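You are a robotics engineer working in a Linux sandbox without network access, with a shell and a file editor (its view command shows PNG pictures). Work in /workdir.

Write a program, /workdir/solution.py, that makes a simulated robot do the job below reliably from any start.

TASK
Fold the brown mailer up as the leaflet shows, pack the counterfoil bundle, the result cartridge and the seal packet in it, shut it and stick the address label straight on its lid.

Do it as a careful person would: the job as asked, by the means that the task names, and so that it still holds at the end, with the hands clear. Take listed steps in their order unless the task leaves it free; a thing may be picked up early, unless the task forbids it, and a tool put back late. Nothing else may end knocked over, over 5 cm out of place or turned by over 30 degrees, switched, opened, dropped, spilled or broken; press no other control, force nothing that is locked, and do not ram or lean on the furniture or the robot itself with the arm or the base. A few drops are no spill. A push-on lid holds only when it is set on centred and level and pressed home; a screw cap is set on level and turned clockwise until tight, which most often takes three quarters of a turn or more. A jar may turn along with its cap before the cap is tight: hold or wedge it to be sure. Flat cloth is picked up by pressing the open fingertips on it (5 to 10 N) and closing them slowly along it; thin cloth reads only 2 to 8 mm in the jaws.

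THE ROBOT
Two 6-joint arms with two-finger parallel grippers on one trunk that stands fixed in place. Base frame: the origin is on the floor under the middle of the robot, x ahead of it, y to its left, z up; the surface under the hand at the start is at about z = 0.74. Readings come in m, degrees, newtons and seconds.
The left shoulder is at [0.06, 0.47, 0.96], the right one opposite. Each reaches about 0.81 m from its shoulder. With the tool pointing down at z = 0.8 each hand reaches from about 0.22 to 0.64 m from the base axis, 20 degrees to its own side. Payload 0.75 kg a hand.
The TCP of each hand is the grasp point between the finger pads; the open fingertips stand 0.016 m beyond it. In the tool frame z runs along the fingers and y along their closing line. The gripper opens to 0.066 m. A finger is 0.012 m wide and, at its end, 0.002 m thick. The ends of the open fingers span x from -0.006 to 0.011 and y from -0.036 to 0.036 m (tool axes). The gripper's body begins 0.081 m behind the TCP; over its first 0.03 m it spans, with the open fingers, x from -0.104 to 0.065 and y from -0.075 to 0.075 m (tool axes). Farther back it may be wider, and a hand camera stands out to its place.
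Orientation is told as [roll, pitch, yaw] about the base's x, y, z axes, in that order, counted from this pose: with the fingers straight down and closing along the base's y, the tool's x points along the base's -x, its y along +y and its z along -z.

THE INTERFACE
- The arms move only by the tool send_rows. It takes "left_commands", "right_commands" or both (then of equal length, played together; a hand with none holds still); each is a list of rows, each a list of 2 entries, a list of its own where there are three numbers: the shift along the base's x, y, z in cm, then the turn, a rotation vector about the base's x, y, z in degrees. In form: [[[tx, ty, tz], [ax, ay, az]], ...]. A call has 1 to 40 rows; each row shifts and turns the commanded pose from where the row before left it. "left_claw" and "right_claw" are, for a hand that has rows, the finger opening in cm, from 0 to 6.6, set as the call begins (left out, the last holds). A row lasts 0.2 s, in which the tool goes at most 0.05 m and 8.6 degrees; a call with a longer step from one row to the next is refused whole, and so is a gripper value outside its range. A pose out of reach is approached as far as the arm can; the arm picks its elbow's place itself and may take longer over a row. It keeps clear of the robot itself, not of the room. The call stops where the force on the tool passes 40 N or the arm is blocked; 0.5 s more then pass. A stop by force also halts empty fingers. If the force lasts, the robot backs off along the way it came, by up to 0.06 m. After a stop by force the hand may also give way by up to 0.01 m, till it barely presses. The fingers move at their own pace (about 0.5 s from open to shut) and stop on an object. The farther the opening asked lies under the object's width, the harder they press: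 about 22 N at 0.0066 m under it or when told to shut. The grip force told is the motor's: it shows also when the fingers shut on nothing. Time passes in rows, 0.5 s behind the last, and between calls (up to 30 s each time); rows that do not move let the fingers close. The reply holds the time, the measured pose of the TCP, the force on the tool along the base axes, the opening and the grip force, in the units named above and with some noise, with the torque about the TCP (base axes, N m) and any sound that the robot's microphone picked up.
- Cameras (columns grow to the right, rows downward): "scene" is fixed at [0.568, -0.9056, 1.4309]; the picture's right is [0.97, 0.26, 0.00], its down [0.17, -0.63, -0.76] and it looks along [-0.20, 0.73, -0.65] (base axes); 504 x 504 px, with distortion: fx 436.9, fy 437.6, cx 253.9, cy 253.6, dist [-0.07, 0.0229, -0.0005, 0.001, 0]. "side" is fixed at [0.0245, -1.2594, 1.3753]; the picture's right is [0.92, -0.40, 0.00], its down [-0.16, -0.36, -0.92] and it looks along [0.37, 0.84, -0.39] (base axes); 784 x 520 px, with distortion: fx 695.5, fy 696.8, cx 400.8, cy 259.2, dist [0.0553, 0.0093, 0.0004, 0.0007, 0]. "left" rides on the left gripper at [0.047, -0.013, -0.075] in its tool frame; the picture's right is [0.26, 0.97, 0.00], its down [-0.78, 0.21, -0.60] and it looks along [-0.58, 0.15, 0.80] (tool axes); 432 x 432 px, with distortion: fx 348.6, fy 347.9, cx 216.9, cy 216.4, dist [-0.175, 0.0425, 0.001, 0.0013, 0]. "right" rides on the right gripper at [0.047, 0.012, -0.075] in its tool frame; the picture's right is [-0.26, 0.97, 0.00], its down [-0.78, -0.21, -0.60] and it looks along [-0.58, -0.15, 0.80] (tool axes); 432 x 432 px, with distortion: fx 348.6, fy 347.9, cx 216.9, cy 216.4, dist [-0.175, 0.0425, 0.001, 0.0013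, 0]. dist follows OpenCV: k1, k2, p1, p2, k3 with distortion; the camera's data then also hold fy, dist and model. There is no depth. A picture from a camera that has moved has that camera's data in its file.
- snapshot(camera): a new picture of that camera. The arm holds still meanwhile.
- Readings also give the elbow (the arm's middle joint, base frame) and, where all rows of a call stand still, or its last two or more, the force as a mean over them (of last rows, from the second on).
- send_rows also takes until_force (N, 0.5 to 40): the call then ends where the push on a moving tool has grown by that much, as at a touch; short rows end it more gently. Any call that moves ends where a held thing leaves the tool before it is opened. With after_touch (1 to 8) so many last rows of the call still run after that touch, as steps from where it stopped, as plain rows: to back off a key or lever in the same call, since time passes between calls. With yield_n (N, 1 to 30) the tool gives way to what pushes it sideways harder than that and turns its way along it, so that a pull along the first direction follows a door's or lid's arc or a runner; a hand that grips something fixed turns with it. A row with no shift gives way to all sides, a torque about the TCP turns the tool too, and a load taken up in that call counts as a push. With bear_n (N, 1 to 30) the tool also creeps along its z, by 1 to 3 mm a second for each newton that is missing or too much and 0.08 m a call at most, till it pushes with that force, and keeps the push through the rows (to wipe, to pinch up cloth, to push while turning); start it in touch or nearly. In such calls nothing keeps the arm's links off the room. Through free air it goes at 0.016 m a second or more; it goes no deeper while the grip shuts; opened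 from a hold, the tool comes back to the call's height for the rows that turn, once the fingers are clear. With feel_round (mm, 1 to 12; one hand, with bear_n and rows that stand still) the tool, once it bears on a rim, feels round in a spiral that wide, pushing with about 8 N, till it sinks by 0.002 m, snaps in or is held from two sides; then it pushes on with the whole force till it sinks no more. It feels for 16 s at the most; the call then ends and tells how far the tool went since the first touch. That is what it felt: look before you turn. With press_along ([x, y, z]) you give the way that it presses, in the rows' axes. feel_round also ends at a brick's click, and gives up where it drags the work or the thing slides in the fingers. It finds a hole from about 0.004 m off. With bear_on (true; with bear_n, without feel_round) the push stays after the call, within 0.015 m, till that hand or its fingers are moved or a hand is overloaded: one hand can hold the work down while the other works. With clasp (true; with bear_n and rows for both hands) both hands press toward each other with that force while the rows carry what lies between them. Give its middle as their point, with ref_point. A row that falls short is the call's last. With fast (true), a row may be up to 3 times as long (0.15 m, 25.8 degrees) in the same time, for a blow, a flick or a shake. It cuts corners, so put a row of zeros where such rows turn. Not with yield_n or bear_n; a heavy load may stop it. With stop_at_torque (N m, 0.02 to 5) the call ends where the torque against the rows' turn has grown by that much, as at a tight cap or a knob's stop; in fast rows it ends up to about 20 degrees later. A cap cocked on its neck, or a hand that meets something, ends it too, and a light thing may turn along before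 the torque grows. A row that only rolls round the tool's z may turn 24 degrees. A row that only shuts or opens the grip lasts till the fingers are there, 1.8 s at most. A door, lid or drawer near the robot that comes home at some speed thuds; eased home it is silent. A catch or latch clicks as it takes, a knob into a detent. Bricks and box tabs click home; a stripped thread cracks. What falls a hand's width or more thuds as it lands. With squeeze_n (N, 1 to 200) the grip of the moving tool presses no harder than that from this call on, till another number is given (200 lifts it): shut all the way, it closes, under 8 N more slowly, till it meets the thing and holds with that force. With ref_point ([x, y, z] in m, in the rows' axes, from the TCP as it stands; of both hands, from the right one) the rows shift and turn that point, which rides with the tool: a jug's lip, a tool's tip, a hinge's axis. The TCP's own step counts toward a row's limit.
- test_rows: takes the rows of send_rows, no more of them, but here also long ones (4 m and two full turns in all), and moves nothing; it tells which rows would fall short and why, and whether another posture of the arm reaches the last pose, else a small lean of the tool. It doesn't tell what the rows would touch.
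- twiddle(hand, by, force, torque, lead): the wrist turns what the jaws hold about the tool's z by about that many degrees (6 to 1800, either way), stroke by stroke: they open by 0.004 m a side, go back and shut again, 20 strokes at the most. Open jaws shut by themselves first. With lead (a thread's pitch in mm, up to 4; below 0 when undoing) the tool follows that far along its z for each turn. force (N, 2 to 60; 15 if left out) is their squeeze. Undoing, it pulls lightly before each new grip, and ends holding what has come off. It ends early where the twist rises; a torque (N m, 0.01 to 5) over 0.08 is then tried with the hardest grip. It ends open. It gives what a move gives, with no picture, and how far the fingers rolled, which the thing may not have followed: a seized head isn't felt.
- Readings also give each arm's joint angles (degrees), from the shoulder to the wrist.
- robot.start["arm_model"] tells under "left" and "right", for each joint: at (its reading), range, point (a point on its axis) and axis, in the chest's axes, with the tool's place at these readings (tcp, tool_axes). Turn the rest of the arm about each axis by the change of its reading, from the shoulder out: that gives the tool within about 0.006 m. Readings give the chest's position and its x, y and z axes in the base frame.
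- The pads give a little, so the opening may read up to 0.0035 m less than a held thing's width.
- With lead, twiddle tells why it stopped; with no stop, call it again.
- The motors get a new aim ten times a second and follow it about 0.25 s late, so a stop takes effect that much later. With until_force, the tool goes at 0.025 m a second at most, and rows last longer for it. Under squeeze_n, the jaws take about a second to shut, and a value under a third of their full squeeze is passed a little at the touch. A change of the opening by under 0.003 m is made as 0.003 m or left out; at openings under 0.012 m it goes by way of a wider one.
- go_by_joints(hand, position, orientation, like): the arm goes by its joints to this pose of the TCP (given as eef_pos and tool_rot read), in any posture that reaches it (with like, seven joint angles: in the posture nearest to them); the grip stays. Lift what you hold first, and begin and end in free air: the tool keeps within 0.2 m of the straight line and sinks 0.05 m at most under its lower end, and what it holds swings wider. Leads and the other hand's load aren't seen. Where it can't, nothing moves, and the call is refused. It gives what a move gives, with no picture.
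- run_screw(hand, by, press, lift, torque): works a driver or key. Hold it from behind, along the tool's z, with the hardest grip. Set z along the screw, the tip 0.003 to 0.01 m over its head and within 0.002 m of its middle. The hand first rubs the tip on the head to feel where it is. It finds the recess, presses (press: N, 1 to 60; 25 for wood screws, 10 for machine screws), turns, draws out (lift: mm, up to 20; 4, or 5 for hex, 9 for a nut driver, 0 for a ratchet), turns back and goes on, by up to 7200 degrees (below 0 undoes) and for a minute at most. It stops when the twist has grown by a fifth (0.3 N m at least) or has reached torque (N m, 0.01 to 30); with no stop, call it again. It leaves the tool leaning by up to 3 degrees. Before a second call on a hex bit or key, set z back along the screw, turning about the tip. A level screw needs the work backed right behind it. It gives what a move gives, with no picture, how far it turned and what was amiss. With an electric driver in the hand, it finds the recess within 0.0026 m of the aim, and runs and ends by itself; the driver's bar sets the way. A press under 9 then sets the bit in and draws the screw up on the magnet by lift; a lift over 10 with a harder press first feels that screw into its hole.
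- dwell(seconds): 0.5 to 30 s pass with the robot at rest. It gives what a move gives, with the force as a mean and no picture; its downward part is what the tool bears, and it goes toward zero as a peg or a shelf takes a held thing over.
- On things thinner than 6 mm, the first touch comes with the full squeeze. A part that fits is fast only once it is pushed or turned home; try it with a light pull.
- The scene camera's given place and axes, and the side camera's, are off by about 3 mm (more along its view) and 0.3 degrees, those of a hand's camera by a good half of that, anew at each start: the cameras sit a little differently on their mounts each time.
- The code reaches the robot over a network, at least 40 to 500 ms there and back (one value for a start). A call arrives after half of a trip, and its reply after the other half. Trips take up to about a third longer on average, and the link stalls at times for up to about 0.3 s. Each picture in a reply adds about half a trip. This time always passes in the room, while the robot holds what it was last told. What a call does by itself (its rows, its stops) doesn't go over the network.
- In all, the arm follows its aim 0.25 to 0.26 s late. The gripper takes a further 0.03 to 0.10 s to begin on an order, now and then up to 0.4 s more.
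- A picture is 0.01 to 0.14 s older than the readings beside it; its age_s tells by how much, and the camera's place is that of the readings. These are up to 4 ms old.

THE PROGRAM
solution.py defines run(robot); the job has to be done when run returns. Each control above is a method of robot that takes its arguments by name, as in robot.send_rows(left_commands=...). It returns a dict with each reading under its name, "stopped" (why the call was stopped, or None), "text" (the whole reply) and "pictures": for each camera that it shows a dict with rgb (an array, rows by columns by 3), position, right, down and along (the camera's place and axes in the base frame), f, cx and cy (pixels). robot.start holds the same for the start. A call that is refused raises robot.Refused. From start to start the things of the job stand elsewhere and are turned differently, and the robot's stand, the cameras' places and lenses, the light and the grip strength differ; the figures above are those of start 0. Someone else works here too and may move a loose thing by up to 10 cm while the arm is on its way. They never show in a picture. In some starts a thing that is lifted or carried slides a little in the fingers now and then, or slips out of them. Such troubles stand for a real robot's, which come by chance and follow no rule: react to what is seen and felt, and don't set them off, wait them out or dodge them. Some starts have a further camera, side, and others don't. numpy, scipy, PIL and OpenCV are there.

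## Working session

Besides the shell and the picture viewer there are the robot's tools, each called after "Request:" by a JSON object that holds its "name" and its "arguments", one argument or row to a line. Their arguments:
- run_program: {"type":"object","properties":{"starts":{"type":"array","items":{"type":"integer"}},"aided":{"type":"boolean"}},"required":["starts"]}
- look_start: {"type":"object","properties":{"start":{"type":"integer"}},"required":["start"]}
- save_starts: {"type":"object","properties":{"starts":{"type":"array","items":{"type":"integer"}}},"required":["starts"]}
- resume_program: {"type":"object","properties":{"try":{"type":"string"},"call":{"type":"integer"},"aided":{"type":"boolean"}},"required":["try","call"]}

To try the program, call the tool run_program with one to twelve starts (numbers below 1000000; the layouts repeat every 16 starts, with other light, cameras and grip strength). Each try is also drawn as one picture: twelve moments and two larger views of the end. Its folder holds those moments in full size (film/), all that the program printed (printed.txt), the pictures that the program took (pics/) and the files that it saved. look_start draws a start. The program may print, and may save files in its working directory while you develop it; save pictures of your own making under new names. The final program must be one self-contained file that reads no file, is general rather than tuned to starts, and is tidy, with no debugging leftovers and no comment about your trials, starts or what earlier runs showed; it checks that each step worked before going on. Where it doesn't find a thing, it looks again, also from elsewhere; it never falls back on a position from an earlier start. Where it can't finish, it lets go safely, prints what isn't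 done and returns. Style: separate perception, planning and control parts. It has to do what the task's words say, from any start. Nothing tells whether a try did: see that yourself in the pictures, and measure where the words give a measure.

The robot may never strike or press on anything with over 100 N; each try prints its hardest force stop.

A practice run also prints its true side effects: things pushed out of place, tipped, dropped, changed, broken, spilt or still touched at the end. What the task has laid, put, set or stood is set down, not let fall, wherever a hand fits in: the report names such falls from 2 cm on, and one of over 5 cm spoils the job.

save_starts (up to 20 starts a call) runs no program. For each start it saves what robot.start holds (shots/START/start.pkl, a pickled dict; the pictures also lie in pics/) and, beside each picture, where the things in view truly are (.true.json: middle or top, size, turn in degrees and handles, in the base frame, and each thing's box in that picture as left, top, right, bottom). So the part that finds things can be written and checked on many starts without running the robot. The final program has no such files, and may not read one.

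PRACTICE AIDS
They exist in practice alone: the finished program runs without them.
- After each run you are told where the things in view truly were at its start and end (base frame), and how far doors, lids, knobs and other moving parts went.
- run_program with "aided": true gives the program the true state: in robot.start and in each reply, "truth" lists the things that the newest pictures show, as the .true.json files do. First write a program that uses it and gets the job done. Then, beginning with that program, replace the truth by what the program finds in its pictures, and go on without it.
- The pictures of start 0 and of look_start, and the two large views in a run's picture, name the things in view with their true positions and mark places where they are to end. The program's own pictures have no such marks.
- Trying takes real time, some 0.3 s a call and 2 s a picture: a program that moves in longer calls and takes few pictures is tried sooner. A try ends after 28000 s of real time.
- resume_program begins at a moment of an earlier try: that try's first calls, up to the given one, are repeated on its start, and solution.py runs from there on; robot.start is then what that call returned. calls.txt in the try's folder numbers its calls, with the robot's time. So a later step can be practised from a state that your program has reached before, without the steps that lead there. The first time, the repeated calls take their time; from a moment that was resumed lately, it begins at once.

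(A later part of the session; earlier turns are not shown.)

View /workdir/tmp/a.png

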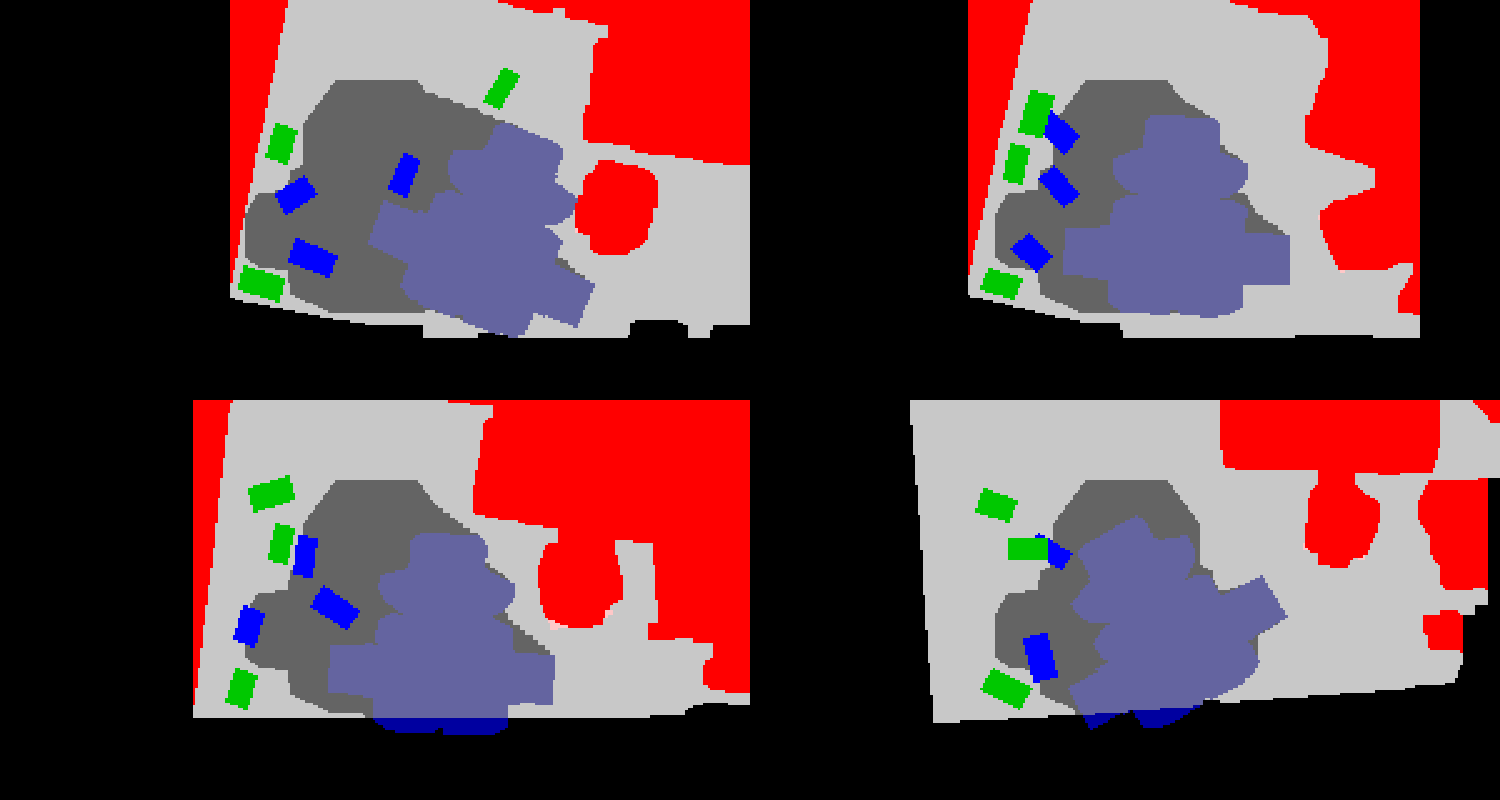

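```bash
cd /workdir && ./build x4 && (nohup python3 tmp/mc.py "[6]" 16 625 > tmp/mc_a.txt 2>&1 &) ; (nohup python3 tmp/mc.py "[8,10,12,14]" 16 625 > tmp/mc_b.txt 2>&1 &)
```

```text
(no output)
```

Request:
{"name": "run_program", "arguments": {
  "starts": [102,110,111,112,113,114,115,116,117,118],
  "aided": true
}}

```text
start 102: the program ran to its end; ended at 1051 s after 529 calls; force stops 0; side effects: none; picture: runs/089_start102/film.png
truly, at the start (base frame, m): brown mailer middle [0.324, -0.209, 0.741], turned -112.0 degrees; counterfoil bundle middle [0.336, 0.127, 0.748], turned 67.0 degrees; brown mailer inside top [0.328, -0.21, 0.743], turned -112.0 degrees; result cartridge middle [0.465, 0.159, 0.748], turned -58.0 degrees; seal packet middle [0.5, -0.058, 0.748], turned 157.0 degrees; address label middle [0.385, -0.461, 0.815], turned -103.0 degrees; brown mailer left inner wall middle [0.395, -0.03, 0.741], turned to -0.0 degrees (shut 90.0, open 0.0); brown mailer left wall top middle [0.382, -0.063, 0.741], turned to -0.0 degrees (shut 90.0, open 0.0); brown mailer left front ear middle [0.287, -0.078, 0.741], turned to -0.0 degrees (shut 90.0, open 0.0); brown mailer left outer wall middle [0.369, -0.096, 0.741], turned to -0.0 degrees (shut 90.0, open 0.0); brown mailer left back ear middle [0.441, -0.139, 0.741], turned to 0.0 degrees (shut 90.0, open 0.0); brown mailer right outer wall middle [0.28, -0.321, 0.741], turned to -0.0 degrees (shut 90.0, open 0.0); brown mailer back wall middle [0.403, -0.24, 0.741], turned to -0.0 degrees (shut 90.0, open 0.0); brown mailer right back ear middle [0.362, -0.339, 0.741], turned to 0.0 degrees (shut 90.0, open 0.0); brown mailer right wall top middle [0.267, -0.354,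 0.741], turned to -0.0 degrees (shut 90.0, open 0.0); brown mailer front wall middle [0.247, -0.178, 0.741], turned to 0.0 degrees (shut 90.0, open 0.0)
truly, at the end (base frame, m): brown mailer middle [0.391, 0.002, 0.741], turned -72.0 degrees; counterfoil bundle middle [0.392, 0.001, 0.768], turned 19.0 degrees; brown mailer inside top [0.395, 0.003, 0.743], turned -72.0 degrees; result cartridge middle [0.387, 0.025, 0.751], turned 18.0 degrees; seal packet middle [0.401, -0.027, 0.751], turned -163.0 degrees; address label middle [0.401, -0.018, 0.806], turned -72.0 degrees; brown mailer lid middle [0.391, 0.002, 0.804], turned to 91.5 degrees (shut 90.0, open 0.0); brown mailer right wall top middle [0.417, -0.079, 0.806], turned to 93.3 degrees (shut 90.0, open 0.0); brown mailer front wall middle [0.342, -0.015, 0.774], turned to 89.2 degrees (shut 90.0, open 0.0); brown mailer tuck flap middle [0.344, -0.014, 0.773], turned to 88.1 degrees (shut 90.0, open 0.0); brown mailer left wall top middle [0.364, 0.083, 0.806], turned to 94.7 degrees (shut 90.0, open 0.0); brown mailer right lid wing middle [0.415, -0.066, 0.781], turned to 103.2 degrees (shut 90.0, open 0.0); brown mailer right front ear middle [0.39, -0.088, 0.773], turned to 89.4 degrees (shut 90.0, open 0.0); brown mailer right inner wall middle [0.416, -0.076, 0.774], turned to 86.0 degrees (shut 90.0, open 0.0); brown mailer right outer wall middle [0.418, -0.083, 0.774], turned to 89.6 degrees (shut 90.0, open 0.0); brown mailer left lid wing middle [0.37, 0.071, 0.781], turned to 99.6 degrees (shut 90.0, open 0.0)
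truly, parts that move: brown mailer left inner wall turns from 90 (shut) to 0 (open) degrees: -0 at the start, -0 to 110.9 on the way, 84.7 at the end; brown mailer left wall top turns from 90 (shut) to 0 (open) degrees: -0 at the start, -0.1 to 99.3 on the way, 94.7 at the end; brown mailer left front ear turns from 90 (shut) to 0 (open) degrees: -0 at the start, -40.6 to 172 on the way, 89.5 at the end; brown mailer left outer wall turns from 90 (shut) to 0 (open) degrees: -0 at the start, -0 to 90.4 on the way, 89.6 at the end; brown mailer left back ear turns from 90 (shut) to 0 (open) degrees: 0 at the start, 0 to 172 on the way, 89.5 at the end; brown mailer right outer wall turns from 90 (shut) to 0 (open) degrees: -0 at the start, -0 to 90.4 on the way, 89.6 at the end; brown mailer back wall turns from 90 (shut) to 0 (open) degrees: -0 at the start, -0 to 91.2 on the way, 91.2 at the end; brown mailer right back ear turns from 90 (shut) to 0 (open) degrees: 0 at the start, 0 to 172 on the way, 89.5 at the end

start 110: the program ran to its end; ended at 508 s after 236 calls; force stops 0; side effects: returns box is still touched; returns box back is still touched; picture: runs/089_start110/film.png
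truly, at the start (base frame, m): brown mailer middle [0.337, 0.061, 0.741], turned -39.0 degrees; counterfoil bundle middle [0.278, 0.395, 0.748], turned -95.0 degrees; brown mailer inside top [0.34, 0.064, 0.743], turned -39.0 degrees; result cartridge middle [0.574, 0.463, 0.748], turned -122.0 degrees; seal packet middle [0.475, 0.476, 0.748], turned -88.0 degrees; address label middle [0.422, -0.224, 0.815], turned -111.0 degrees; brown mailer right front ear middle [0.368, -0.071, 0.741], turned to -0.0 degrees (shut 90.0, open 0.0); brown mailer front wall middle [0.284, -0.003, 0.741], turned to 0.0 degrees (shut 90.0, open 0.0); brown mailer right outer wall middle [0.43, -0.016, 0.741], turned to -0.0 degrees (shut 90.0, open 0.0); brown mailer right wall top middle [0.458, -0.039, 0.741], turned to -0.0 degrees (shut 90.0, open 0.0); brown mailer right back ear middle [0.473, 0.056, 0.741], turned to 0.0 degrees (shut 90.0, open 0.0); brown mailer right inner wall middle [0.485, -0.061, 0.741], turned to -0.0 degrees (shut 90.0, open 0.0); brown mailer back wall middle [0.391, 0.126, 0.741], turned to -0.0 degrees (shut 90.0, open 0.0); brown mailer left front ear middle [0.202, 0.066, 0.741], turned to -0.0 degrees (shut 90.0, open 0.0); brown mailer left outer wall middle [0.244, 0.138, 0.741], turned to -0.0 degrees (shut 90.0, open 0.0); brown mailer left back ear middle [0.307, 0.193, 0.741], turned to 0.0 degrees (shut 90.0, open 0.0)
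truly, at the end (base frame, m): brown mailer middle [0.366, 0.06, 0.742], turned -90.0 degrees; counterfoil bundle middle [0.278, 0.395, 0.748], turned -95.0 degrees; brown mailer inside top [0.37, 0.06, 0.743], turned -90.0 degrees; result cartridge middle [0.574, 0.463, 0.748], turned -122.0 degrees; seal packet middle [0.475, 0.476, 0.748], turned -88.0 degrees; address label middle [0.422, -0.224, 0.815], turned -111.0 degrees; brown mailer right back ear middle [0.448, -0.026, 0.764], turned to 88.2 degrees (shut 90.0, open 0.0); brown mailer back wall middle [0.45, 0.06, 0.741], turned to -0.0 degrees (shut 90.0, open 0.0); brown mailer right front ear middle [0.336, -0.024, 0.773], turned to 90.6 degrees (shut 90.0, open 0.0); brown mailer right outer wall middle [0.365, -0.057, 0.756], turned to 26.8 degrees (shut 90.0, open 0.0); brown mailer front wall middle [0.314, 0.061, 0.774], turned to 88.9 degrees (shut 90.0, open 0.0); brown mailer right wall top middle [0.365, -0.089, 0.773], turned to 1.1 degrees (shut 90.0, open 0.0); brown mailer lid middle [0.533, 0.059, 0.741], turned to 0.0 degrees (shut 90.0, open 0.0); brown mailer left back ear middle [0.449, 0.145, 0.764], turned to 88.7 degrees (shut 90.0, open 0.0); brown mailer right lid wing middle [0.532, -0.041, 0.742], turned to 0.0 degrees (shut 90.0, open 0.0); brown mailer left front ear middle [0.337, 0.145, 0.773], turned to 91.2 degrees (shut 90.0, open 0.0)
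truly, parts that move: brown mailer right front ear turns from 90 (shut) to 0 (open) degrees: -0 at the start, -41.2 to 172 on the way, 90.6 at the end; brown mailer front wall turns from 90 (shut) to 0 (open) degrees: 0 at the start, 0 to 150.1 on the way, 88.9 at the end; brown mailer right outer wall turns from 90 (shut) to 0 (open) degrees: -0 at the start, -0 to 63.3 on the way, 26.8 at the end; brown mailer right wall top turns from 90 (shut) to 0 (open) degrees: -0 at the start, -0.6 to 15 on the way, 1.1 at the end; brown mailer right back ear turns from 90 (shut) to 0 (open) degrees: 0 at the start, 0 to 172 on the way, 88.2 at the end; brown mailer right inner wall turns from 90 (shut) to 0 (open) degrees: -0 at the start, -0 to 21.3 on the way, 7.5 at the end; brown mailer back wall turns from 90 (shut) to 0 (open) degrees: -0 at the start, -0 to 0.2 on the way, -0 at the end; brown mailer left front ear turns from 90 (shut) to 0 (open) degrees: -0 at the start, -41.2 to 172 on the way, 91.2 at the end

start 111: the program ran to its end; ended at 972 s after 509 calls; force stops 0; side effects: none; picture: runs/089_start111/film.png
truly, at the start (base frame, m): brown mailer middle [0.332, 0.036, 0.741], turned -87.0 degrees; counterfoil bundle middle [0.602, 0.215, 0.748], turned 37.0 degrees; brown mailer inside top [0.336, 0.036, 0.743], turned -87.0 degrees; result cartridge middle [0.462, 0.295, 0.748], turned 29.0 degrees; seal packet middle [0.322, 0.326, 0.748], turned -110.0 degrees; address label middle [0.487, -0.379, 0.815], turned -92.0 degrees; brown mailer left inner wall middle [0.321, 0.228, 0.741], turned to -0.0 degrees (shut 90.0, open 0.0); brown mailer left wall top middle [0.323, 0.193, 0.741], turned to -0.0 degrees (shut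 90.0, open 0.0); brown mailer left outer wall middle [0.325, 0.157, 0.741], turned to -0.0 degrees (shut 90.0, open 0.0); brown mailer left back ear middle [0.408, 0.148, 0.741], turned to 0.0 degrees (shut 90.0, open 0.0); brown mailer right front ear middle [0.256, -0.076, 0.741], turned to -0.0 degrees (shut 90.0, open 0.0); brown mailer right outer wall middle [0.339, -0.085, 0.741], turned to -0.0 degrees (shut 90.0, open 0.0); brown mailer front wall middle [0.248, 0.031, 0.741], turned to 0.0 degrees (shut 90.0, open 0.0); brown mailer left front ear middle [0.243, 0.139, 0.741], turned to -0.0 degrees (shut 90.0, open 0.0); brown mailer right wall top middle [0.341, -0.121, 0.741], turned to -0.0 degrees (shut 90.0, open 0.0); brown mailer left lid wing middle [0.492, 0.146, 0.741], turned to 0.0 degrees (shut 90.0, open 0.0)
truly, at the end (base frame, m): brown mailer middle [0.379, -0.009, 0.741], turned -81.0 degrees; counterfoil bundle middle [0.381, -0.007, 0.768], turned 9.0 degrees; brown mailer inside top [0.383, -0.009, 0.743], turned -81.0 degrees; result cartridge middle [0.375, 0.023, 0.751], turned 5.0 degrees; seal packet middle [0.383, -0.034, 0.751], turned -172.0 degrees; address label middle [0.385, -0.029, 0.806], turned -81.0 degrees; brown mailer lid middle [0.379, -0.009, 0.804], turned to 91.5 degrees (shut 90.0, open 0.0); brown mailer right wall top middle [0.392, -0.094, 0.806], turned to 92.1 degrees (shut 90.0, open 0.0); brown mailer front wall middle [0.328, -0.017, 0.774], turned to 89.2 degrees (shut 90.0, open 0.0); brown mailer tuck flap middle [0.331, -0.017, 0.773], turned to 88.1 degrees (shut 90.0, open 0.0); brown mailer left wall top middle [0.366, 0.075, 0.806], turned to 94.7 degrees (shut 90.0, open 0.0); brown mailer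 right lid wing middle [0.392, -0.08, 0.781], turned to 103.1 degrees (shut 90.0, open 0.0); brown mailer right front ear middle [0.363, -0.098, 0.773], turned to 89.4 degrees (shut 90.0, open 0.0); brown mailer right inner wall middle [0.391, -0.09, 0.775], turned to 87.2 degrees (shut 90.0, open 0.0); brown mailer left lid wing middle [0.369, 0.063, 0.781], turned to 99.5 degrees (shut 90.0, open 0.0); brown mailer right outer wall middle [0.393, -0.097, 0.774], turned to 89.6 degrees (shut 90.0, open 0.0)
truly, parts that move: brown mailer left inner wall turns from 90 (shut) to 0 (open) degrees: -0 at the start, -0 to 110.9 on the way, 84.6 at the end; brown mailer left wall top turns from 90 (shut) to 0 (open) degrees: -0 at the start, -0.2 to 99.4 on the way, 94.7 at the end; brown mailer left outer wall turns from 90 (shut) to 0 (open) degrees: -0 at the start, -0 to 90.4 on the way, 89.6 at the end; brown mailer left back ear turns from 90 (shut) to 0 (open) degrees: 0 at the start, 0 to 172 on the way, 89.5 at the end; brown mailer right front ear turns from 90 (shut) to 0 (open) degrees: -0 at the start, -49.8 to 172 on the way, 89.4 at the end; brown mailer right outer wall turns from 90 (shut) to 0 (open) degrees: -0 at the start, -0 to 90.4 on the way, 89.6 at the end; brown mailer front wall turns from 90 (shut) to 0 (open) degrees: 0 at the start, 0 to 152.4 on the way, 89.2 at the end; brown mailer left front ear turns from 90 (shut) to 0 (open) degrees: -0 at the start, -49.8 to 172 on the way, 89.5 at the end

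start 112: the program ran to its end; ended at 1118 s after 518 calls; force stops 0; side effects: none; picture: runs/089_start112/film.png
truly, at the start (base frame, m): brown mailer middle [0.419, -0.15, 0.741], turned -115.0 degrees; counterfoil bundle middle [0.543, 0.123, 0.748], turned 85.0 degrees; brown mailer inside top [0.422, -0.151, 0.743], turned -115.0 degrees; result cartridge middle [0.469, 0.241, 0.748], turned 87.0 degrees; seal packet middle [0.573, 0.299, 0.748], turned -179.0 degrees; address label middle [0.398, -0.409, 0.815], turned -85.0 degrees; brown mailer left front ear middle [0.39, -0.017, 0.741], turned to -0.0 degrees (shut 90.0, open 0.0); brown mailer left inner wall middle [0.501, 0.024, 0.741], turned to -0.0 degrees (shut 90.0, open 0.0); brown mailer left wall top middle [0.486, -0.008, 0.741], turned to -0.0 degrees (shut 90.0, open 0.0); brown mailer left outer wall middle [0.47, -0.04, 0.741], turned to -0.0 degrees (shut 90.0, open 0.0); brown mailer front wall middle [0.343, -0.114, 0.741], turned to 0.0 degrees (shut 90.0, open 0.0); brown mailer right outer wall middle [0.367, -0.259, 0.741], turned to -0.0 degrees (shut 90.0, open 0.0); brown mailer right front ear middle [0.298, -0.212, 0.741], turned to -0.0 degrees (shut 90.0, open 0.0); brown mailer right wall top middle [0.352, -0.291, 0.741], turned to -0.0 degrees (shut 90.0, open 0.0); brown mailer right inner wall middle [0.337, -0.323, 0.741], turned to -0.0 degrees (shut 90.0, open 0.0); brown mailer right back ear middle [0.447, -0.282, 0.741], turned to 0.0 degrees (shut 90.0, open 0.0)
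truly, at the end (base frame, m): brown mailer middle [0.387, 0.0, 0.741], turned -61.0 degrees; counterfoil bundle middle [0.389, 0.002, 0.768], turned -150.0 degrees; brown mailer inside top [0.39, 0.002, 0.743], turned -61.0 degrees; result cartridge middle [0.374, 0.025, 0.751], turned 27.0 degrees; seal packet middle [0.4, -0.023, 0.751], turned -150.0 degrees; address label middle [0.399, -0.02, 0.806], turned -60.0 degrees; brown mailer lid middle [0.387, 0.0, 0.804], turned to 91.5 degrees (shut 90.0, open 0.0); brown mailer right wall top middle [0.428, -0.075, 0.806], turned to 93.7 degrees (shut 90.0, open 0.0); brown mailer front wall middle [0.341, -0.025, 0.774], turned to 89.2 degrees (shut 90.0, open 0.0); brown mailer tuck flap middle [0.344, -0.024, 0.773], turned to 88.1 degrees (shut 90.0, open 0.0); brown mailer left wall top middle [0.346, 0.074, 0.806], turned to 94.0 degrees (shut 90.0, open 0.0); brown mailer right lid wing middle [0.423, -0.062, 0.781], turned to 103.2 degrees (shut 90.0, open 0.0); brown mailer right front ear middle [0.402, -0.089, 0.773], turned to 89.5 degrees (shut 90.0, open 0.0); brown mailer right inner wall middle [0.426, -0.072, 0.774], turned to 85.7 degrees (shut 90.0, open 0.0); brown mailer right outer wall middle [0.43, -0.078, 0.774], turned to 89.6 degrees (shut 90.0, open 0.0); brown mailer left lid wing middle [0.353, 0.064, 0.781], turned to 100.1 degrees (shut 90.0, open 0.0)
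truly, parts that move: brown mailer left front ear turns from 90 (shut) to 0 (open) degrees: -0 at the start, -48.1 to 172 on the way, 89.5 at the end; brown mailer left inner wall turns from 90 (shut) to 0 (open) degrees: -0 at the start, -0 to 110.8 on the way, 85.4 at the end; brown mailer left wall top turns from 90 (shut) to 0 (open) degrees: -0 at the start, -0.2 to 99.5 on the way, 94 at the end; brown mailer left outer wall turns from 90 (shut) to 0 (open) degrees: -0 at the start, -0 to 90.4 on the way, 89.6 at the end; brown mailer front wall turns from 90 (shut) to 0 (open) degrees: 0 at the start, -0.1 to 151.9 on the way, 89.2 at the end; brown mailer right outer wall turns from 90 (shut) to 0 (open) degrees: -0 at the start, -0 to 90.4 on the way, 89.6 at the end; brown mailer right front ear turns from 90 (shut) to 0 (open) degrees: -0 at the start, -48.1 to 172 on the way, 89.5 at the end; brown mailer right wall top turns from 90 (shut) to 0 (open) degrees: -0 at the start, -0.2 to 99.1 on the way, 93.7 at the end

start 113: the program ran to its end; ended at 1066 s after 546 calls; force stops 0; side effects: none; picture: runs/089_start113/film.png
truly, at the start (base frame, m): brown mailer middle [0.339, -0.114, 0.741], turned -98.0 degrees; counterfoil bundle middle [0.519, 0.206, 0.748], turned 155.0 degrees; brown mailer inside top [0.343, -0.115, 0.743], turned -98.0 degrees; result cartridge middle [0.379, 0.19, 0.748], turned -8.0 degrees; seal packet middle [0.498, 0.073, 0.748], turned 111.0 degrees; address label middle [0.29, -0.432, 0.815], turned -108.0 degrees; brown mailer right back ear middle [0.405, -0.232, 0.741], turned to 0.0 degrees (shut 90.0, open 0.0); brown mailer right lid wing middle [0.489, -0.238, 0.741], turned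 to 0.0 degrees (shut 90.0, open 0.0); brown mailer left inner wall middle [0.366, 0.076, 0.741], turned to -0.0 degrees (shut 90.0, open 0.0); brown mailer left wall top middle [0.361, 0.041, 0.741], turned to -0.0 degrees (shut 90.0, open 0.0); brown mailer left outer wall middle [0.356, 0.006, 0.741], turned to -0.0 degrees (shut 90.0, open 0.0); brown mailer right wall top middle [0.316, -0.269, 0.741], turned to -0.0 degrees (shut 90.0, open 0.0); brown mailer right outer wall middle [0.322, -0.234, 0.741], turned to -0.0 degrees (shut 90.0, open 0.0); brown mailer right inner wall middle [0.311, -0.304, 0.741], turned to -0.0 degrees (shut 90.0, open 0.0); brown mailer left front ear middle [0.273, 0.004, 0.741], turned to -0.0 degrees (shut 90.0, open 0.0); brown mailer back wall middle [0.422, -0.126, 0.741], turned to -0.0 degrees (shut 90.0, open 0.0)
truly, at the end (base frame, m): brown mailer middle [0.397, -0.003, 0.741], turned -50.0 degrees; counterfoil bundle middle [0.398, -0.002, 0.768], turned 41.0 degrees; brown mailer inside top [0.4, -0.001, 0.743], turned -50.0 degrees; result cartridge middle [0.378, 0.018, 0.751], turned -141.0 degrees; seal packet middle [0.416, -0.024, 0.751], turned -141.0 degrees; address label middle [0.411, -0.02, 0.806], turned -52.0 degrees; brown mailer lid middle [0.397, -0.003, 0.804], turned to 91.5 degrees (shut 90.0, open 0.0); brown mailer right wall top middle [0.452, -0.069, 0.806], turned to 92.5 degrees (shut 90.0, open 0.0); brown mailer front wall middle [0.357, -0.037, 0.774], turned to 89.2 degrees (shut 90.0, open 0.0); brown mailer tuck flap middle [0.359, -0.035, 0.773], turned to 88.1 degrees (shut 90.0, open 0.0); brown mailer left wall top middle [0.342, 0.062, 0.806], turned to 94.1 degrees (shut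 90.0, open 0.0); brown mailer right lid wing middle [0.444, -0.057, 0.781], turned to 103.2 degrees (shut 90.0, open 0.0); brown mailer right front ear middle [0.429, -0.087, 0.773], turned to 89.4 degrees (shut 90.0, open 0.0); brown mailer right inner wall middle [0.449, -0.066, 0.775], turned to 86.9 degrees (shut 90.0, open 0.0); brown mailer left lid wing middle [0.351, 0.054, 0.781], turned to 99.4 degrees (shut 90.0, open 0.0); brown mailer right outer wall middle [0.454, -0.071, 0.774], turned to 89.6 degrees (shut 90.0, open 0.0)
truly, parts that move: brown mailer right back ear turns from 90 (shut) to 0 (open) degrees: 0 at the start, 0 to 172 on the way, 89.5 at the end; brown mailer right lid wing turns from 90 (shut) to 0 (open) degrees: 0 at the start, 0 to 172 on the way, 103.2 at the end; brown mailer left inner wall turns from 90 (shut) to 0 (open) degrees: -0 at the start, -1 to 110.8 on the way, 85.3 at the end; brown mailer left wall top turns from 90 (shut) to 0 (open) degrees: -0 at the start, -0.1 to 99.5 on the way, 94.1 at the end; brown mailer left outer wall turns from 90 (shut) to 0 (open) degrees: -0 at the start, -0 to 90.4 on the way, 89.6 at the end; brown mailer right wall top turns from 90 (shut) to 0 (open) degrees: -0 at the start, -0.2 to 99.5 on the way, 92.5 at the end; brown mailer right outer wall turns from 90 (shut) to 0 (open) degrees: -0 at the start, -0 to 90.4 on the way, 89.6 at the end; brown mailer right inner wall turns from 90 (shut) to 0 (open) degrees: -0 at the start, -0 to 111.2 on the way, 86.9 at the end

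start 114: the program ran to its end; ended at 1051 s after 531 calls; force stops 0; side effects: none; picture: runs/089_start114/film.png
truly, at the start (base frame, m): brown mailer middle [0.293, -0.132, 0.741], turned -93.0 degrees; counterfoil bundle middle [0.423, 0.084, 0.748], turned -125.0 degrees; brown mailer inside top [0.297, -0.132, 0.743], turned -93.0 degrees; result cartridge middle [0.385, 0.256, 0.748], turned -17.0 degrees; seal packet middle [0.53, 0.144, 0.748], turned -9.0 degrees; address label middle [0.42, -0.406, 0.815], turned -76.0 degrees; brown mailer back wall middle [0.377, -0.136, 0.741], turned to -0.0 degrees (shut 90.0, open 0.0); brown mailer right back ear middle [0.369, -0.243, 0.741], turned to 0.0 degrees (shut 90.0, open 0.0); brown mailer lid middle [0.459, -0.14, 0.741], turned to -0.0 degrees (shut 90.0, open 0.0); brown mailer right lid wing middle [0.453, -0.241, 0.741], turned to 0.0 degrees (shut 90.0, open 0.0); brown mailer right outer wall middle [0.286, -0.252, 0.741], turned to -0.0 degrees (shut 90.0, open 0.0); brown mailer right wall top middle [0.284, -0.288, 0.741], turned to -0.0 degrees (shut 90.0, open 0.0); brown mailer left back ear middle [0.38, -0.028, 0.741], turned to 0.0 degrees (shut 90.0, open 0.0); brown mailer right inner wall middle [0.283, -0.323, 0.741], turned to -0.0 degrees (shut 90.0, open 0.0); brown mailer tuck flap middle [0.537, -0.144, 0.741], turned to -0.0 degrees (shut 90.0, open 0.0); brown mailer left lid wing middle [0.464, -0.039, 0.741], turned to 0.0 degrees (shut 90.0, open 0.0)
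truly, at the end (base frame, m): brown mailer middle [0.383, 0.009, 0.741], turned -93.0 degrees; counterfoil bundle middle [0.386, 0.007, 0.768], turned -2.0 degrees; brown mailer inside top [0.387, 0.008, 0.743], turned -93.0 degrees; result cartridge middle [0.385, 0.035, 0.751], turned 176.0 degrees; seal packet middle [0.385, -0.018, 0.751], turned -2.0 degrees; address label middle [0.384, -0.011, 0.806], turned -93.0 degrees; brown mailer lid middle [0.383, 0.009, 0.804], turned to 91.5 degrees (shut 90.0, open 0.0); brown mailer right wall top middle [0.378, -0.076, 0.806], turned to 93.2 degrees (shut 90.0, open 0.0); brown mailer front wall middle [0.331, 0.011, 0.774], turned to 89.2 degrees (shut 90.0, open 0.0); brown mailer tuck flap middle [0.334, 0.011, 0.773], turned to 88.1 degrees (shut 90.0, open 0.0); brown mailer left wall top middle [0.387, 0.094, 0.806], turned to 93.9 degrees (shut 90.0, open 0.0); brown mailer right lid wing middle [0.38, -0.063, 0.781], turned to 103.2 degrees (shut 90.0, open 0.0); brown mailer right front ear middle [0.349, -0.075, 0.773], turned to 89.4 degrees (shut 90.0, open 0.0); brown mailer right inner wall middle [0.378, -0.073, 0.774], turned to 86.1 degrees (shut 90.0, open 0.0); brown mailer right outer wall middle [0.378, -0.08, 0.774], turned to 89.6 degrees (shut 90.0, open 0.0); brown mailer left lid wing middle [0.388, 0.081, 0.781], turned to 99.6 degrees (shut 90.0, open 0.0)
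truly, parts that move: brown mailer back wall turns from 90 (shut) to 0 (open) degrees: -0 at the start, -0 to 91.2 on the way, 91.2 at the end; brown mailer right back ear turns from 90 (shut) to 0 (open) degrees: 0 at the start, 0 to 172 on the way, 89.5 at the end; brown mailer lid turns from 90 (shut) to 0 (open) degrees: -0 at the start, -0.9 to 91.5 on the way, 91.5 at the end; brown mailer right lid wing turns from 90 (shut) to 0 (open) degrees: 0 at the start, 0 to 172 on the way, 103.2 at the end; brown mailer right outer wall turns from 90 (shut) to 0 (open) degrees: -0 at the start, -0 to 90.4 on the way, 89.6 at the end; brown mailer right wall top turns from 90 (shut) to 0 (open) degrees: -0 at the start, -0.2 to 99.5 on the way, 93.2 at the end; brown mailer left back ear turns from 90 (shut) to 0 (open) degrees: 0 at the start, 0 to 172 on the way, 89.5 at the end; brown mailer right inner wall turns from 90 (shut) to 0 (open) degrees: -0 at the start, -0 to 110.2 on the way, 86.1 at the end

start 115: the program ran to its end; ended at 919 s after 475 calls; force stops 0; side effects: none; picture: runs/089_start115/film.png
truly, at the start (base frame, m): brown mailer middle [0.337, -0.001, 0.741], turned -89.0 degrees; counterfoil bundle middle [0.413, 0.277, 0.748], turned 15.0 degrees; brown mailer inside top [0.341, -0.001, 0.743], turned -89.0 degrees; result cartridge middle [0.472, 0.382, 0.748], turned -10.0 degrees; seal packet middle [0.528, 0.241, 0.748], turned 38.0 degrees; address label middle [0.43, -0.353, 0.815], turned -99.0 degrees; brown mailer right outer wall middle [0.338, -0.122, 0.741], turned to -0.0 degrees (shut 90.0, open 0.0); brown mailer right back ear middle [0.42, -0.108, 0.741], turned to 0.0 degrees (shut 90.0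, open 0.0); brown mailer right wall top middle [0.338, -0.158, 0.741], turned to -0.0 degrees (shut 90.0, open 0.0); brown mailer back wall middle [0.421, 0.0, 0.741], turned to -0.0 degrees (shut 90.0, open 0.0); brown mailer right front ear middle [0.255, -0.11, 0.741], turned to -0.0 degrees (shut 90.0, open 0.0); brown mailer front wall middle [0.253, -0.002, 0.741], turned to -0.0 degrees (shut 90.0, open 0.0); brown mailer right inner wall middle [0.339, -0.193, 0.741], turned to -0.0 degrees (shut 90.0, open 0.0); brown mailer right lid wing middle [0.504, -0.1, 0.741], turned to 0.0 degrees (shut 90.0, open 0.0); brown mailer lid middle [0.503, 0.001, 0.741], turned to -0.0 degrees (shut 90.0, open 0.0); brown mailer left outer wall middle [0.335, 0.12, 0.741], turned to -0.0 degrees (shut 90.0, open 0.0)
truly, at the end (base frame, m): brown mailer middle [0.389, 0.003, 0.741], turned -86.0 degrees; counterfoil bundle middle [0.394, 0.004, 0.768], turned 5.0 degrees; brown mailer inside top [0.393, 0.004, 0.743], turned -86.0 degrees; result cartridge middle [0.388, 0.031, 0.751], turned -178.0 degrees; seal packet middle [0.394, -0.023, 0.751], turned -176.0 degrees; address label middle [0.394, -0.017, 0.806], turned -87.0 degrees; brown mailer lid middle [0.389, 0.003, 0.804], turned to 91.5 degrees (shut 90.0, open 0.0); brown mailer right wall top middle [0.395, -0.082, 0.806], turned to 93.1 degrees (shut 90.0, open 0.0); brown mailer front wall middle [0.337, 0.0, 0.774], turned to 89.2 degrees (shut 90.0, open 0.0); brown mailer tuck flap middle [0.34, 0.0, 0.773], turned to 88.1 degrees (shut 90.0, open 0.0); brown mailer left wall top middle [0.383, 0.088, 0.806], turned to 94.0 degrees (shut 90.0, open 0.0); brown mailer right lid wing middle [0.396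, -0.068, 0.781], turned to 103.2 degrees (shut 90.0, open 0.0); brown mailer right front ear middle [0.366, -0.084, 0.773], turned to 89.4 degrees (shut 90.0, open 0.0); brown mailer right inner wall middle [0.395, -0.078, 0.774], turned to 86.3 degrees (shut 90.0, open 0.0); label feeder middle [0.475, -0.36, 0.777], turned -99.0 degrees; brown mailer right outer wall middle [0.395, -0.085, 0.774], turned to 89.6 degrees (shut 90.0, open 0.0)
truly, parts that move: brown mailer right outer wall turns from 90 (shut) to 0 (open) degrees: -0 at the start, -0 to 90.4 on the way, 89.6 at the end; brown mailer right back ear turns from 90 (shut) to 0 (open) degrees: 0 at the start, 0 to 172 on the way, 89.5 at the end; brown mailer right wall top turns from 90 (shut) to 0 (open) degrees: -0 at the start, -0.2 to 99.2 on the way, 93.1 at the end; brown mailer back wall turns from 90 (shut) to 0 (open) degrees: -0 at the start, -0 to 91.2 on the way, 91.2 at the end; brown mailer right front ear turns from 90 (shut) to 0 (open) degrees: -0 at the start, -25.8 to 172 on the way, 89.4 at the end; brown mailer front wall turns from 90 (shut) to 0 (open) degrees: -0 at the start, -0 to 145.7 on the way, 89.2 at the end; brown mailer right inner wall turns from 90 (shut) to 0 (open) degrees: -0 at the start, -0 to 110.7 on the way, 86.3 at the end; brown mailer right lid wing turns from 90 (shut) to 0 (open) degrees: 0 at the start, 0 to 172 on the way, 103.2 at the end

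start 116: the program ran to its end; ended at 1142 s after 553 calls; force stops 0; side effects: none; picture: runs/089_start116/film.png
truly, at the start (base frame, m): brown mailer middle [0.381, 0.169, 0.741], turned -94.0 degrees; counterfoil bundle middle [0.297, 0.482, 0.748], turned -121.0 degrees; brown mailer inside top [0.385, 0.169, 0.743], turned -94.0 degrees; result cartridge middle [0.515, 0.362, 0.748], turned -143.0 degrees; seal packet middle [0.553, 0.476, 0.748], turned -101.0 degrees; address label middle [0.508, -0.284, 0.815], turned -94.0 degrees; brown mailer right front ear middle [0.292, 0.067, 0.741], turned to -0.0 degrees (shut 90.0, open 0.0); brown mailer right outer wall middle [0.373, 0.048, 0.741], turned to -0.0 degrees (shut 90.0, open 0.0); brown mailer right wall top middle [0.37, 0.012, 0.741], turned to -0.0 degrees (shut 90.0, open 0.0); brown mailer right inner wall middle [0.368, -0.022, 0.741], turned to -0.0 degrees (shut 90.0, open 0.0); brown mailer front wall middle [0.298, 0.175, 0.741], turned to 0.0 degrees (shut 90.0, open 0.0); brown mailer left inner wall middle [0.395, 0.36, 0.741], turned to -0.0 degrees (shut 90.0, open 0.0); brown mailer left wall top middle [0.393, 0.325, 0.741], turned to -0.0 degrees (shut 90.0, open 0.0); brown mailer right back ear middle [0.456, 0.056, 0.741], turned to 0.0 degrees (shut 90.0, open 0.0); brown mailer left outer wall middle [0.39, 0.29, 0.741], turned to -0.0 degrees (shut 90.0, open 0.0); brown mailer left front ear middle [0.307, 0.282, 0.741], turned to -0.0 degrees (shut 90.0, open 0.0)
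truly, at the end (base frame, m): brown mailer middle [0.389, 0.005, 0.741], turned -90.0 degrees; counterfoil bundle middle [0.394, 0.007, 0.768], turned 1.0 degrees; brown mailer inside top [0.393, 0.005, 0.743], turned -90.0 degrees; result cartridge middle [0.392, 0.032, 0.751], turned 179.0 degrees; seal packet middle [0.392, -0.022, 0.751], turned -179.0 degrees; address label middle [0.393, -0.015, 0.806], turned -89.0 degrees; brown mailer lid middle [0.389, 0.005, 0.804], turned to 91.5 degrees (shut 90.0, open 0.0); brown mailer right wall top middle [0.389, -0.081, 0.806], turned to 93.3 degrees (shut 90.0, open 0.0); brown mailer front wall middle [0.337, 0.004, 0.774], turned to 89.2 degrees (shut 90.0, open 0.0); brown mailer tuck flap middle [0.34, 0.004, 0.773], turned to 88.1 degrees (shut 90.0, open 0.0); brown mailer left wall top middle [0.388, 0.09, 0.807], turned to 90.1 degrees (shut 90.0, open 0.0); brown mailer right lid wing middle [0.391, -0.067, 0.781], turned to 103.2 degrees (shut 90.0, open 0.0); brown mailer right front ear middle [0.36, -0.081, 0.773], turned to 89.4 degrees (shut 90.0, open 0.0); brown mailer right inner wall middle [0.389, -0.077, 0.774], turned to 86.1 degrees (shut 90.0, open 0.0); brown mailer right outer wall middle [0.39, -0.084, 0.774], turned to 89.6 degrees (shut 90.0, open 0.0); brown mailer left lid wing middle [0.39, 0.078, 0.781], turned to 99.8 degrees (shut 90.0, open 0.0)
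truly, parts that move: brown mailer right front ear turns from 90 (shut) to 0 (open) degrees: -0 at the start, -35 to 172 on the way, 89.4 at the end; brown mailer right outer wall turns from 90 (shut) to 0 (open) degrees: -0 at the start, -0 to 90.4 on the way, 89.6 at the end; brown mailer right wall top turns from 90 (shut) to 0 (open) degrees: -0 at the start, -0.1 to 99.7 on the way, 93.3 at the end; brown mailer right inner wall turns from 90 (shut) to 0 (open) degrees: -0 at the start, -0.5 to 111.2 on the way, 86.1 at the end; brown mailer front wall turns from 90 (shut) to 0 (open) degrees: 0 at the start, 0 to 148.6 on the way, 89.2 at the end; brown mailer left inner wall turns from 90 (shut) to 0 (open) degrees: -0 at the start, -0 to 111.2 on the way, 89.3 at the end; brown mailer left wall top turns from 90 (shut) to 0 (open) degrees: -0 at the start, -0.2 to 99.6 on the way, 90.1 at the end; brown mailer right back ear turns from 90 (shut) to 0 (open) degrees: 0 at the start, 0 to 172 on the way, 89.5 at the end

start 117: the program ran to its end; ended at 1244 s after 566 calls; force stops 1, the hardest at 40 N; side effects: none; picture: runs/089_start117/film.png
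truly, at the start (base frame, m): brown mailer middle [0.343, 0.082, 0.741], turned -57.0 degrees; counterfoil bundle middle [0.525, 0.414, 0.748], turned 104.0 degrees; brown mailer inside top [0.346, 0.084, 0.743], turned -57.0 degrees; result cartridge middle [0.375, 0.373, 0.748], turned -33.0 degrees; seal packet middle [0.64, 0.316, 0.748], turned 129.0 degrees; address label middle [0.471, -0.371, 0.815], turned -60.0 degrees; brown mailer front wall middle [0.272, 0.036, 0.741], turned to 0.0 degrees (shut 90.0, open 0.0); brown mailer right front ear middle [0.331, -0.053, 0.741], turned to -0.0 degrees (shut 90.0, open 0.0); brown mailer right outer wall middle [0.408, -0.02, 0.741], turned to -0.0 degrees (shut 90.0, open 0.0); brown mailer left front ear middle [0.215, 0.128, 0.741], turned to -0.0 degrees (shut 90.0, open 0.0); brown mailer right wall top middle [0.427, -0.05, 0.741], turned to -0.0 degrees (shut 90.0, open 0.0); brown mailer left lid wing middle [0.428, 0.256, 0.741], turned to 0.0 degrees (shut 90.0, open 0.0); brown mailer right inner wall middle [0.446, -0.08, 0.741], turned to -0.0 degrees (shut 90.0, open 0.0); brown mailer back wall middle [0.413, 0.127, 0.741], turned to -0.0 degrees (shut 90.0, open 0.0); brown mailer left outer wall middle [0.277, 0.183, 0.741], turned to -0.0 degrees (shut 90.0, open 0.0); brown mailer right back ear middle [0.47, 0.036, 0.741], turned to 0.0 degrees (shut 90.0, open 0.0)
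truly, at the end (base frame, m): brown mailer middle [0.392, -0.129, 0.741], turned -87.0 degrees; counterfoil bundle middle [0.525, 0.414, 0.748], turned 104.0 degrees; brown mailer inside top [0.396, -0.129, 0.743], turned -87.0 degrees; result cartridge middle [0.393, -0.017, 0.748], turned -177.0 degrees; seal packet middle [0.381, 0.04, 0.748], turned -178.0 degrees; address label middle [0.471, -0.371, 0.815], turned -60.0 degrees; brown mailer left lid wing middle [0.44, -0.026, 0.856], turned to 0.0 degrees (shut 90.0, open 0.0); label feeder middle [0.51, -0.348, 0.777], turned -60.0 degrees; corner post middle [0.462, -0.546, 0.805], turned -79.0 degrees; brown mailer right lid wing middle [0.449, -0.228, 0.856], turned to 0.0 degrees (shut 90.0, open 0.0); brown mailer left wall top middle [0.388, -0.044, 0.806], turned to 93.7 degrees (shut 90.0, open 0.0); brown mailer right wall top middle [0.396, -0.214, 0.806], turned to 93.3 degrees (shut 90.0, open 0.0); brown mailer left outer wall middle [0.388, -0.041, 0.774], turned to 89.6 degrees (shut 90.0, open 0.0); brown mailer left front ear middle [0.359, -0.046, 0.773], turned to 89.4 degrees (shut 90.0, open 0.0); brown mailer left inner wall middle [0.388, -0.048, 0.774], turned to 85.6 degrees (shut 90.0, open 0.0); brown mailer left back ear middle [0.417, -0.043, 0.773], turned to 89.4 degrees (shut 90.0, open 0.0)
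truly, parts that move: brown mailer front wall turns from 90 (shut) to 0 (open) degrees: 0 at the start, 0 to 150.4 on the way, 89.4 at the end; brown mailer right front ear turns from 90 (shut) to 0 (open) degrees: -0 at the start, -42.3 to 172 on the way, 89.4 at the end; brown mailer right outer wall turns from 90 (shut) to 0 (open) degrees: -0 at the start, -0 to 90.5 on the way, 89.6 at the end; brown mailer left front ear turns from 90 (shut) to 0 (open) degrees: -0 at the start, -42.3 to 172 on the way, 89.4 at the end; brown mailer right wall top turns from 90 (shut) to 0 (open) degrees: -0 at the start, -0.1 to 99.3 on the way, 93.3 at the end; brown mailer left lid wing turns from 90 (shut) to 0 (open) degrees: 0 at the start, 0 to 0 on the way, 0 at the end; brown mailer right inner wall turns from 90 (shut) to 0 (open) degrees: -0 at the start, -0 to 111 on the way, 86 at the end; brown mailer back wall turns from 90 (shut) to 0 (open) degrees: -0 at the start, -0 to 89.5 on the way, 89.5 at the end

start 118: the program ran to its end; ended at 1062 s after 528 calls; force stops 0; side effects: none; picture: runs/089_start118/film.png
truly, at the start (base frame, m): brown mailer middle [0.324, -0.209, 0.741], turned -112.0 degrees; counterfoil bundle middle [0.336, 0.127, 0.748], turned 67.0 degrees; brown mailer inside top [0.328, -0.21, 0.743], turned -112.0 degrees; result cartridge middle [0.465, 0.159, 0.748], turned -58.0 degrees; seal packet middle [0.5, -0.058, 0.748], turned 157.0 degrees; address label middle [0.385, -0.461, 0.815], turned -103.0 degrees; label feeder middle [0.429, -0.471, 0.777], turned -103.0 degrees; brown mailer right lid wing middle [0.442, -0.363, 0.741], turned to 0.0 degrees (shut 90.0, open 0.0); brown mailer left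 inner wall middle [0.395, -0.03, 0.741], turned to -0.0 degrees (shut 90.0, open 0.0); brown mailer right back ear middle [0.362, -0.339, 0.741], turned to 0.0 degrees (shut 90.0, open 0.0); brown mailer left wall top middle [0.382, -0.063, 0.741], turned to -0.0 degrees (shut 90.0, open 0.0); brown mailer lid middle [0.479, -0.27, 0.741], turned to -0.0 degrees (shut 90.0, open 0.0); brown mailer back wall middle [0.403, -0.24, 0.741], turned to -0.0 degrees (shut 90.0, open 0.0); brown mailer left front ear middle [0.287, -0.078, 0.741], turned to -0.0 degrees (shut 90.0, open 0.0); brown mailer left outer wall middle [0.369, -0.096, 0.741], turned to -0.0 degrees (shut 90.0, open 0.0); brown mailer tuck flap middle [0.552, -0.299, 0.741], turned to -0.0 degrees (shut 90.0, open 0.0)
truly, at the end (base frame, m): brown mailer middle [0.391, -0.002, 0.741], turned -73.0 degrees; counterfoil bundle middle [0.392, 0.002, 0.768], turned -161.0 degrees; brown mailer inside top [0.394, -0.001, 0.743], turned -73.0 degrees; result cartridge middle [0.383, 0.021, 0.751], turned 18.0 degrees; seal packet middle [0.403, -0.026, 0.751], turned -162.0 degrees; address label middle [0.399, -0.023, 0.806], turned -72.0 degrees; brown mailer lid middle [0.391, -0.002, 0.804], turned to 91.5 degrees (shut 90.0, open 0.0); brown mailer right wall top middle [0.416, -0.083, 0.806], turned to 92.7 degrees (shut 90.0, open 0.0); brown mailer front wall middle [0.341, -0.017, 0.774], turned to 89.2 degrees (shut 90.0, open 0.0); brown mailer tuck flap middle [0.344, -0.016, 0.773], turned to 88.1 degrees (shut 90.0, open 0.0); brown mailer left wall top middle [0.365, 0.08, 0.806], turned to 94.0 degrees (shut 90.0, open 0.0); brown mailer right lid wing middle [0.413, -0.07, 0.781],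 turned to 103.1 degrees (shut 90.0, open 0.0); brown mailer right front ear middle [0.388, -0.092, 0.773], turned to 89.4 degrees (shut 90.0, open 0.0); brown mailer right inner wall middle [0.415, -0.079, 0.775], turned to 86.7 degrees (shut 90.0, open 0.0); brown mailer right outer wall middle [0.417, -0.086, 0.774], turned to 89.6 degrees (shut 90.0, open 0.0); brown mailer left lid wing middle [0.371, 0.069, 0.781], turned to 99.4 degrees (shut 90.0, open 0.0)
truly, parts that move: brown mailer right lid wing turns from 90 (shut) to 0 (open) degrees: 0 at the start, 0 to 172 on the way, 103.1 at the end; brown mailer left inner wall turns from 90 (shut) to 0 (open) degrees: -0 at the start, -0 to 110.4 on the way, 85.3 at the end; brown mailer right back ear turns from 90 (shut) to 0 (open) degrees: 0 at the start, 0 to 172 on the way, 89.5 at the end; brown mailer left wall top turns from 90 (shut) to 0 (open) degrees: -0 at the start, -0.2 to 99.4 on the way, 94 at the end; brown mailer lid turns from 90 (shut) to 0 (open) degrees: -0 at the start, -0.8 to 91.5 on the way, 91.5 at the end; brown mailer back wall turns from 90 (shut) to 0 (open) degrees: -0 at the start, -0 to 91.2 on the way, 91.2 at the end; brown mailer left front ear turns from 90 (shut) to 0 (open) degrees: -0 at the start, -43.7 to 172 on the way, 89.5 at the end; brown mailer left outer wall turns from 90 (shut) to 0 (open) degrees: -0 at the start, -0 to 90.4 on the way, 89.6 at the end
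```

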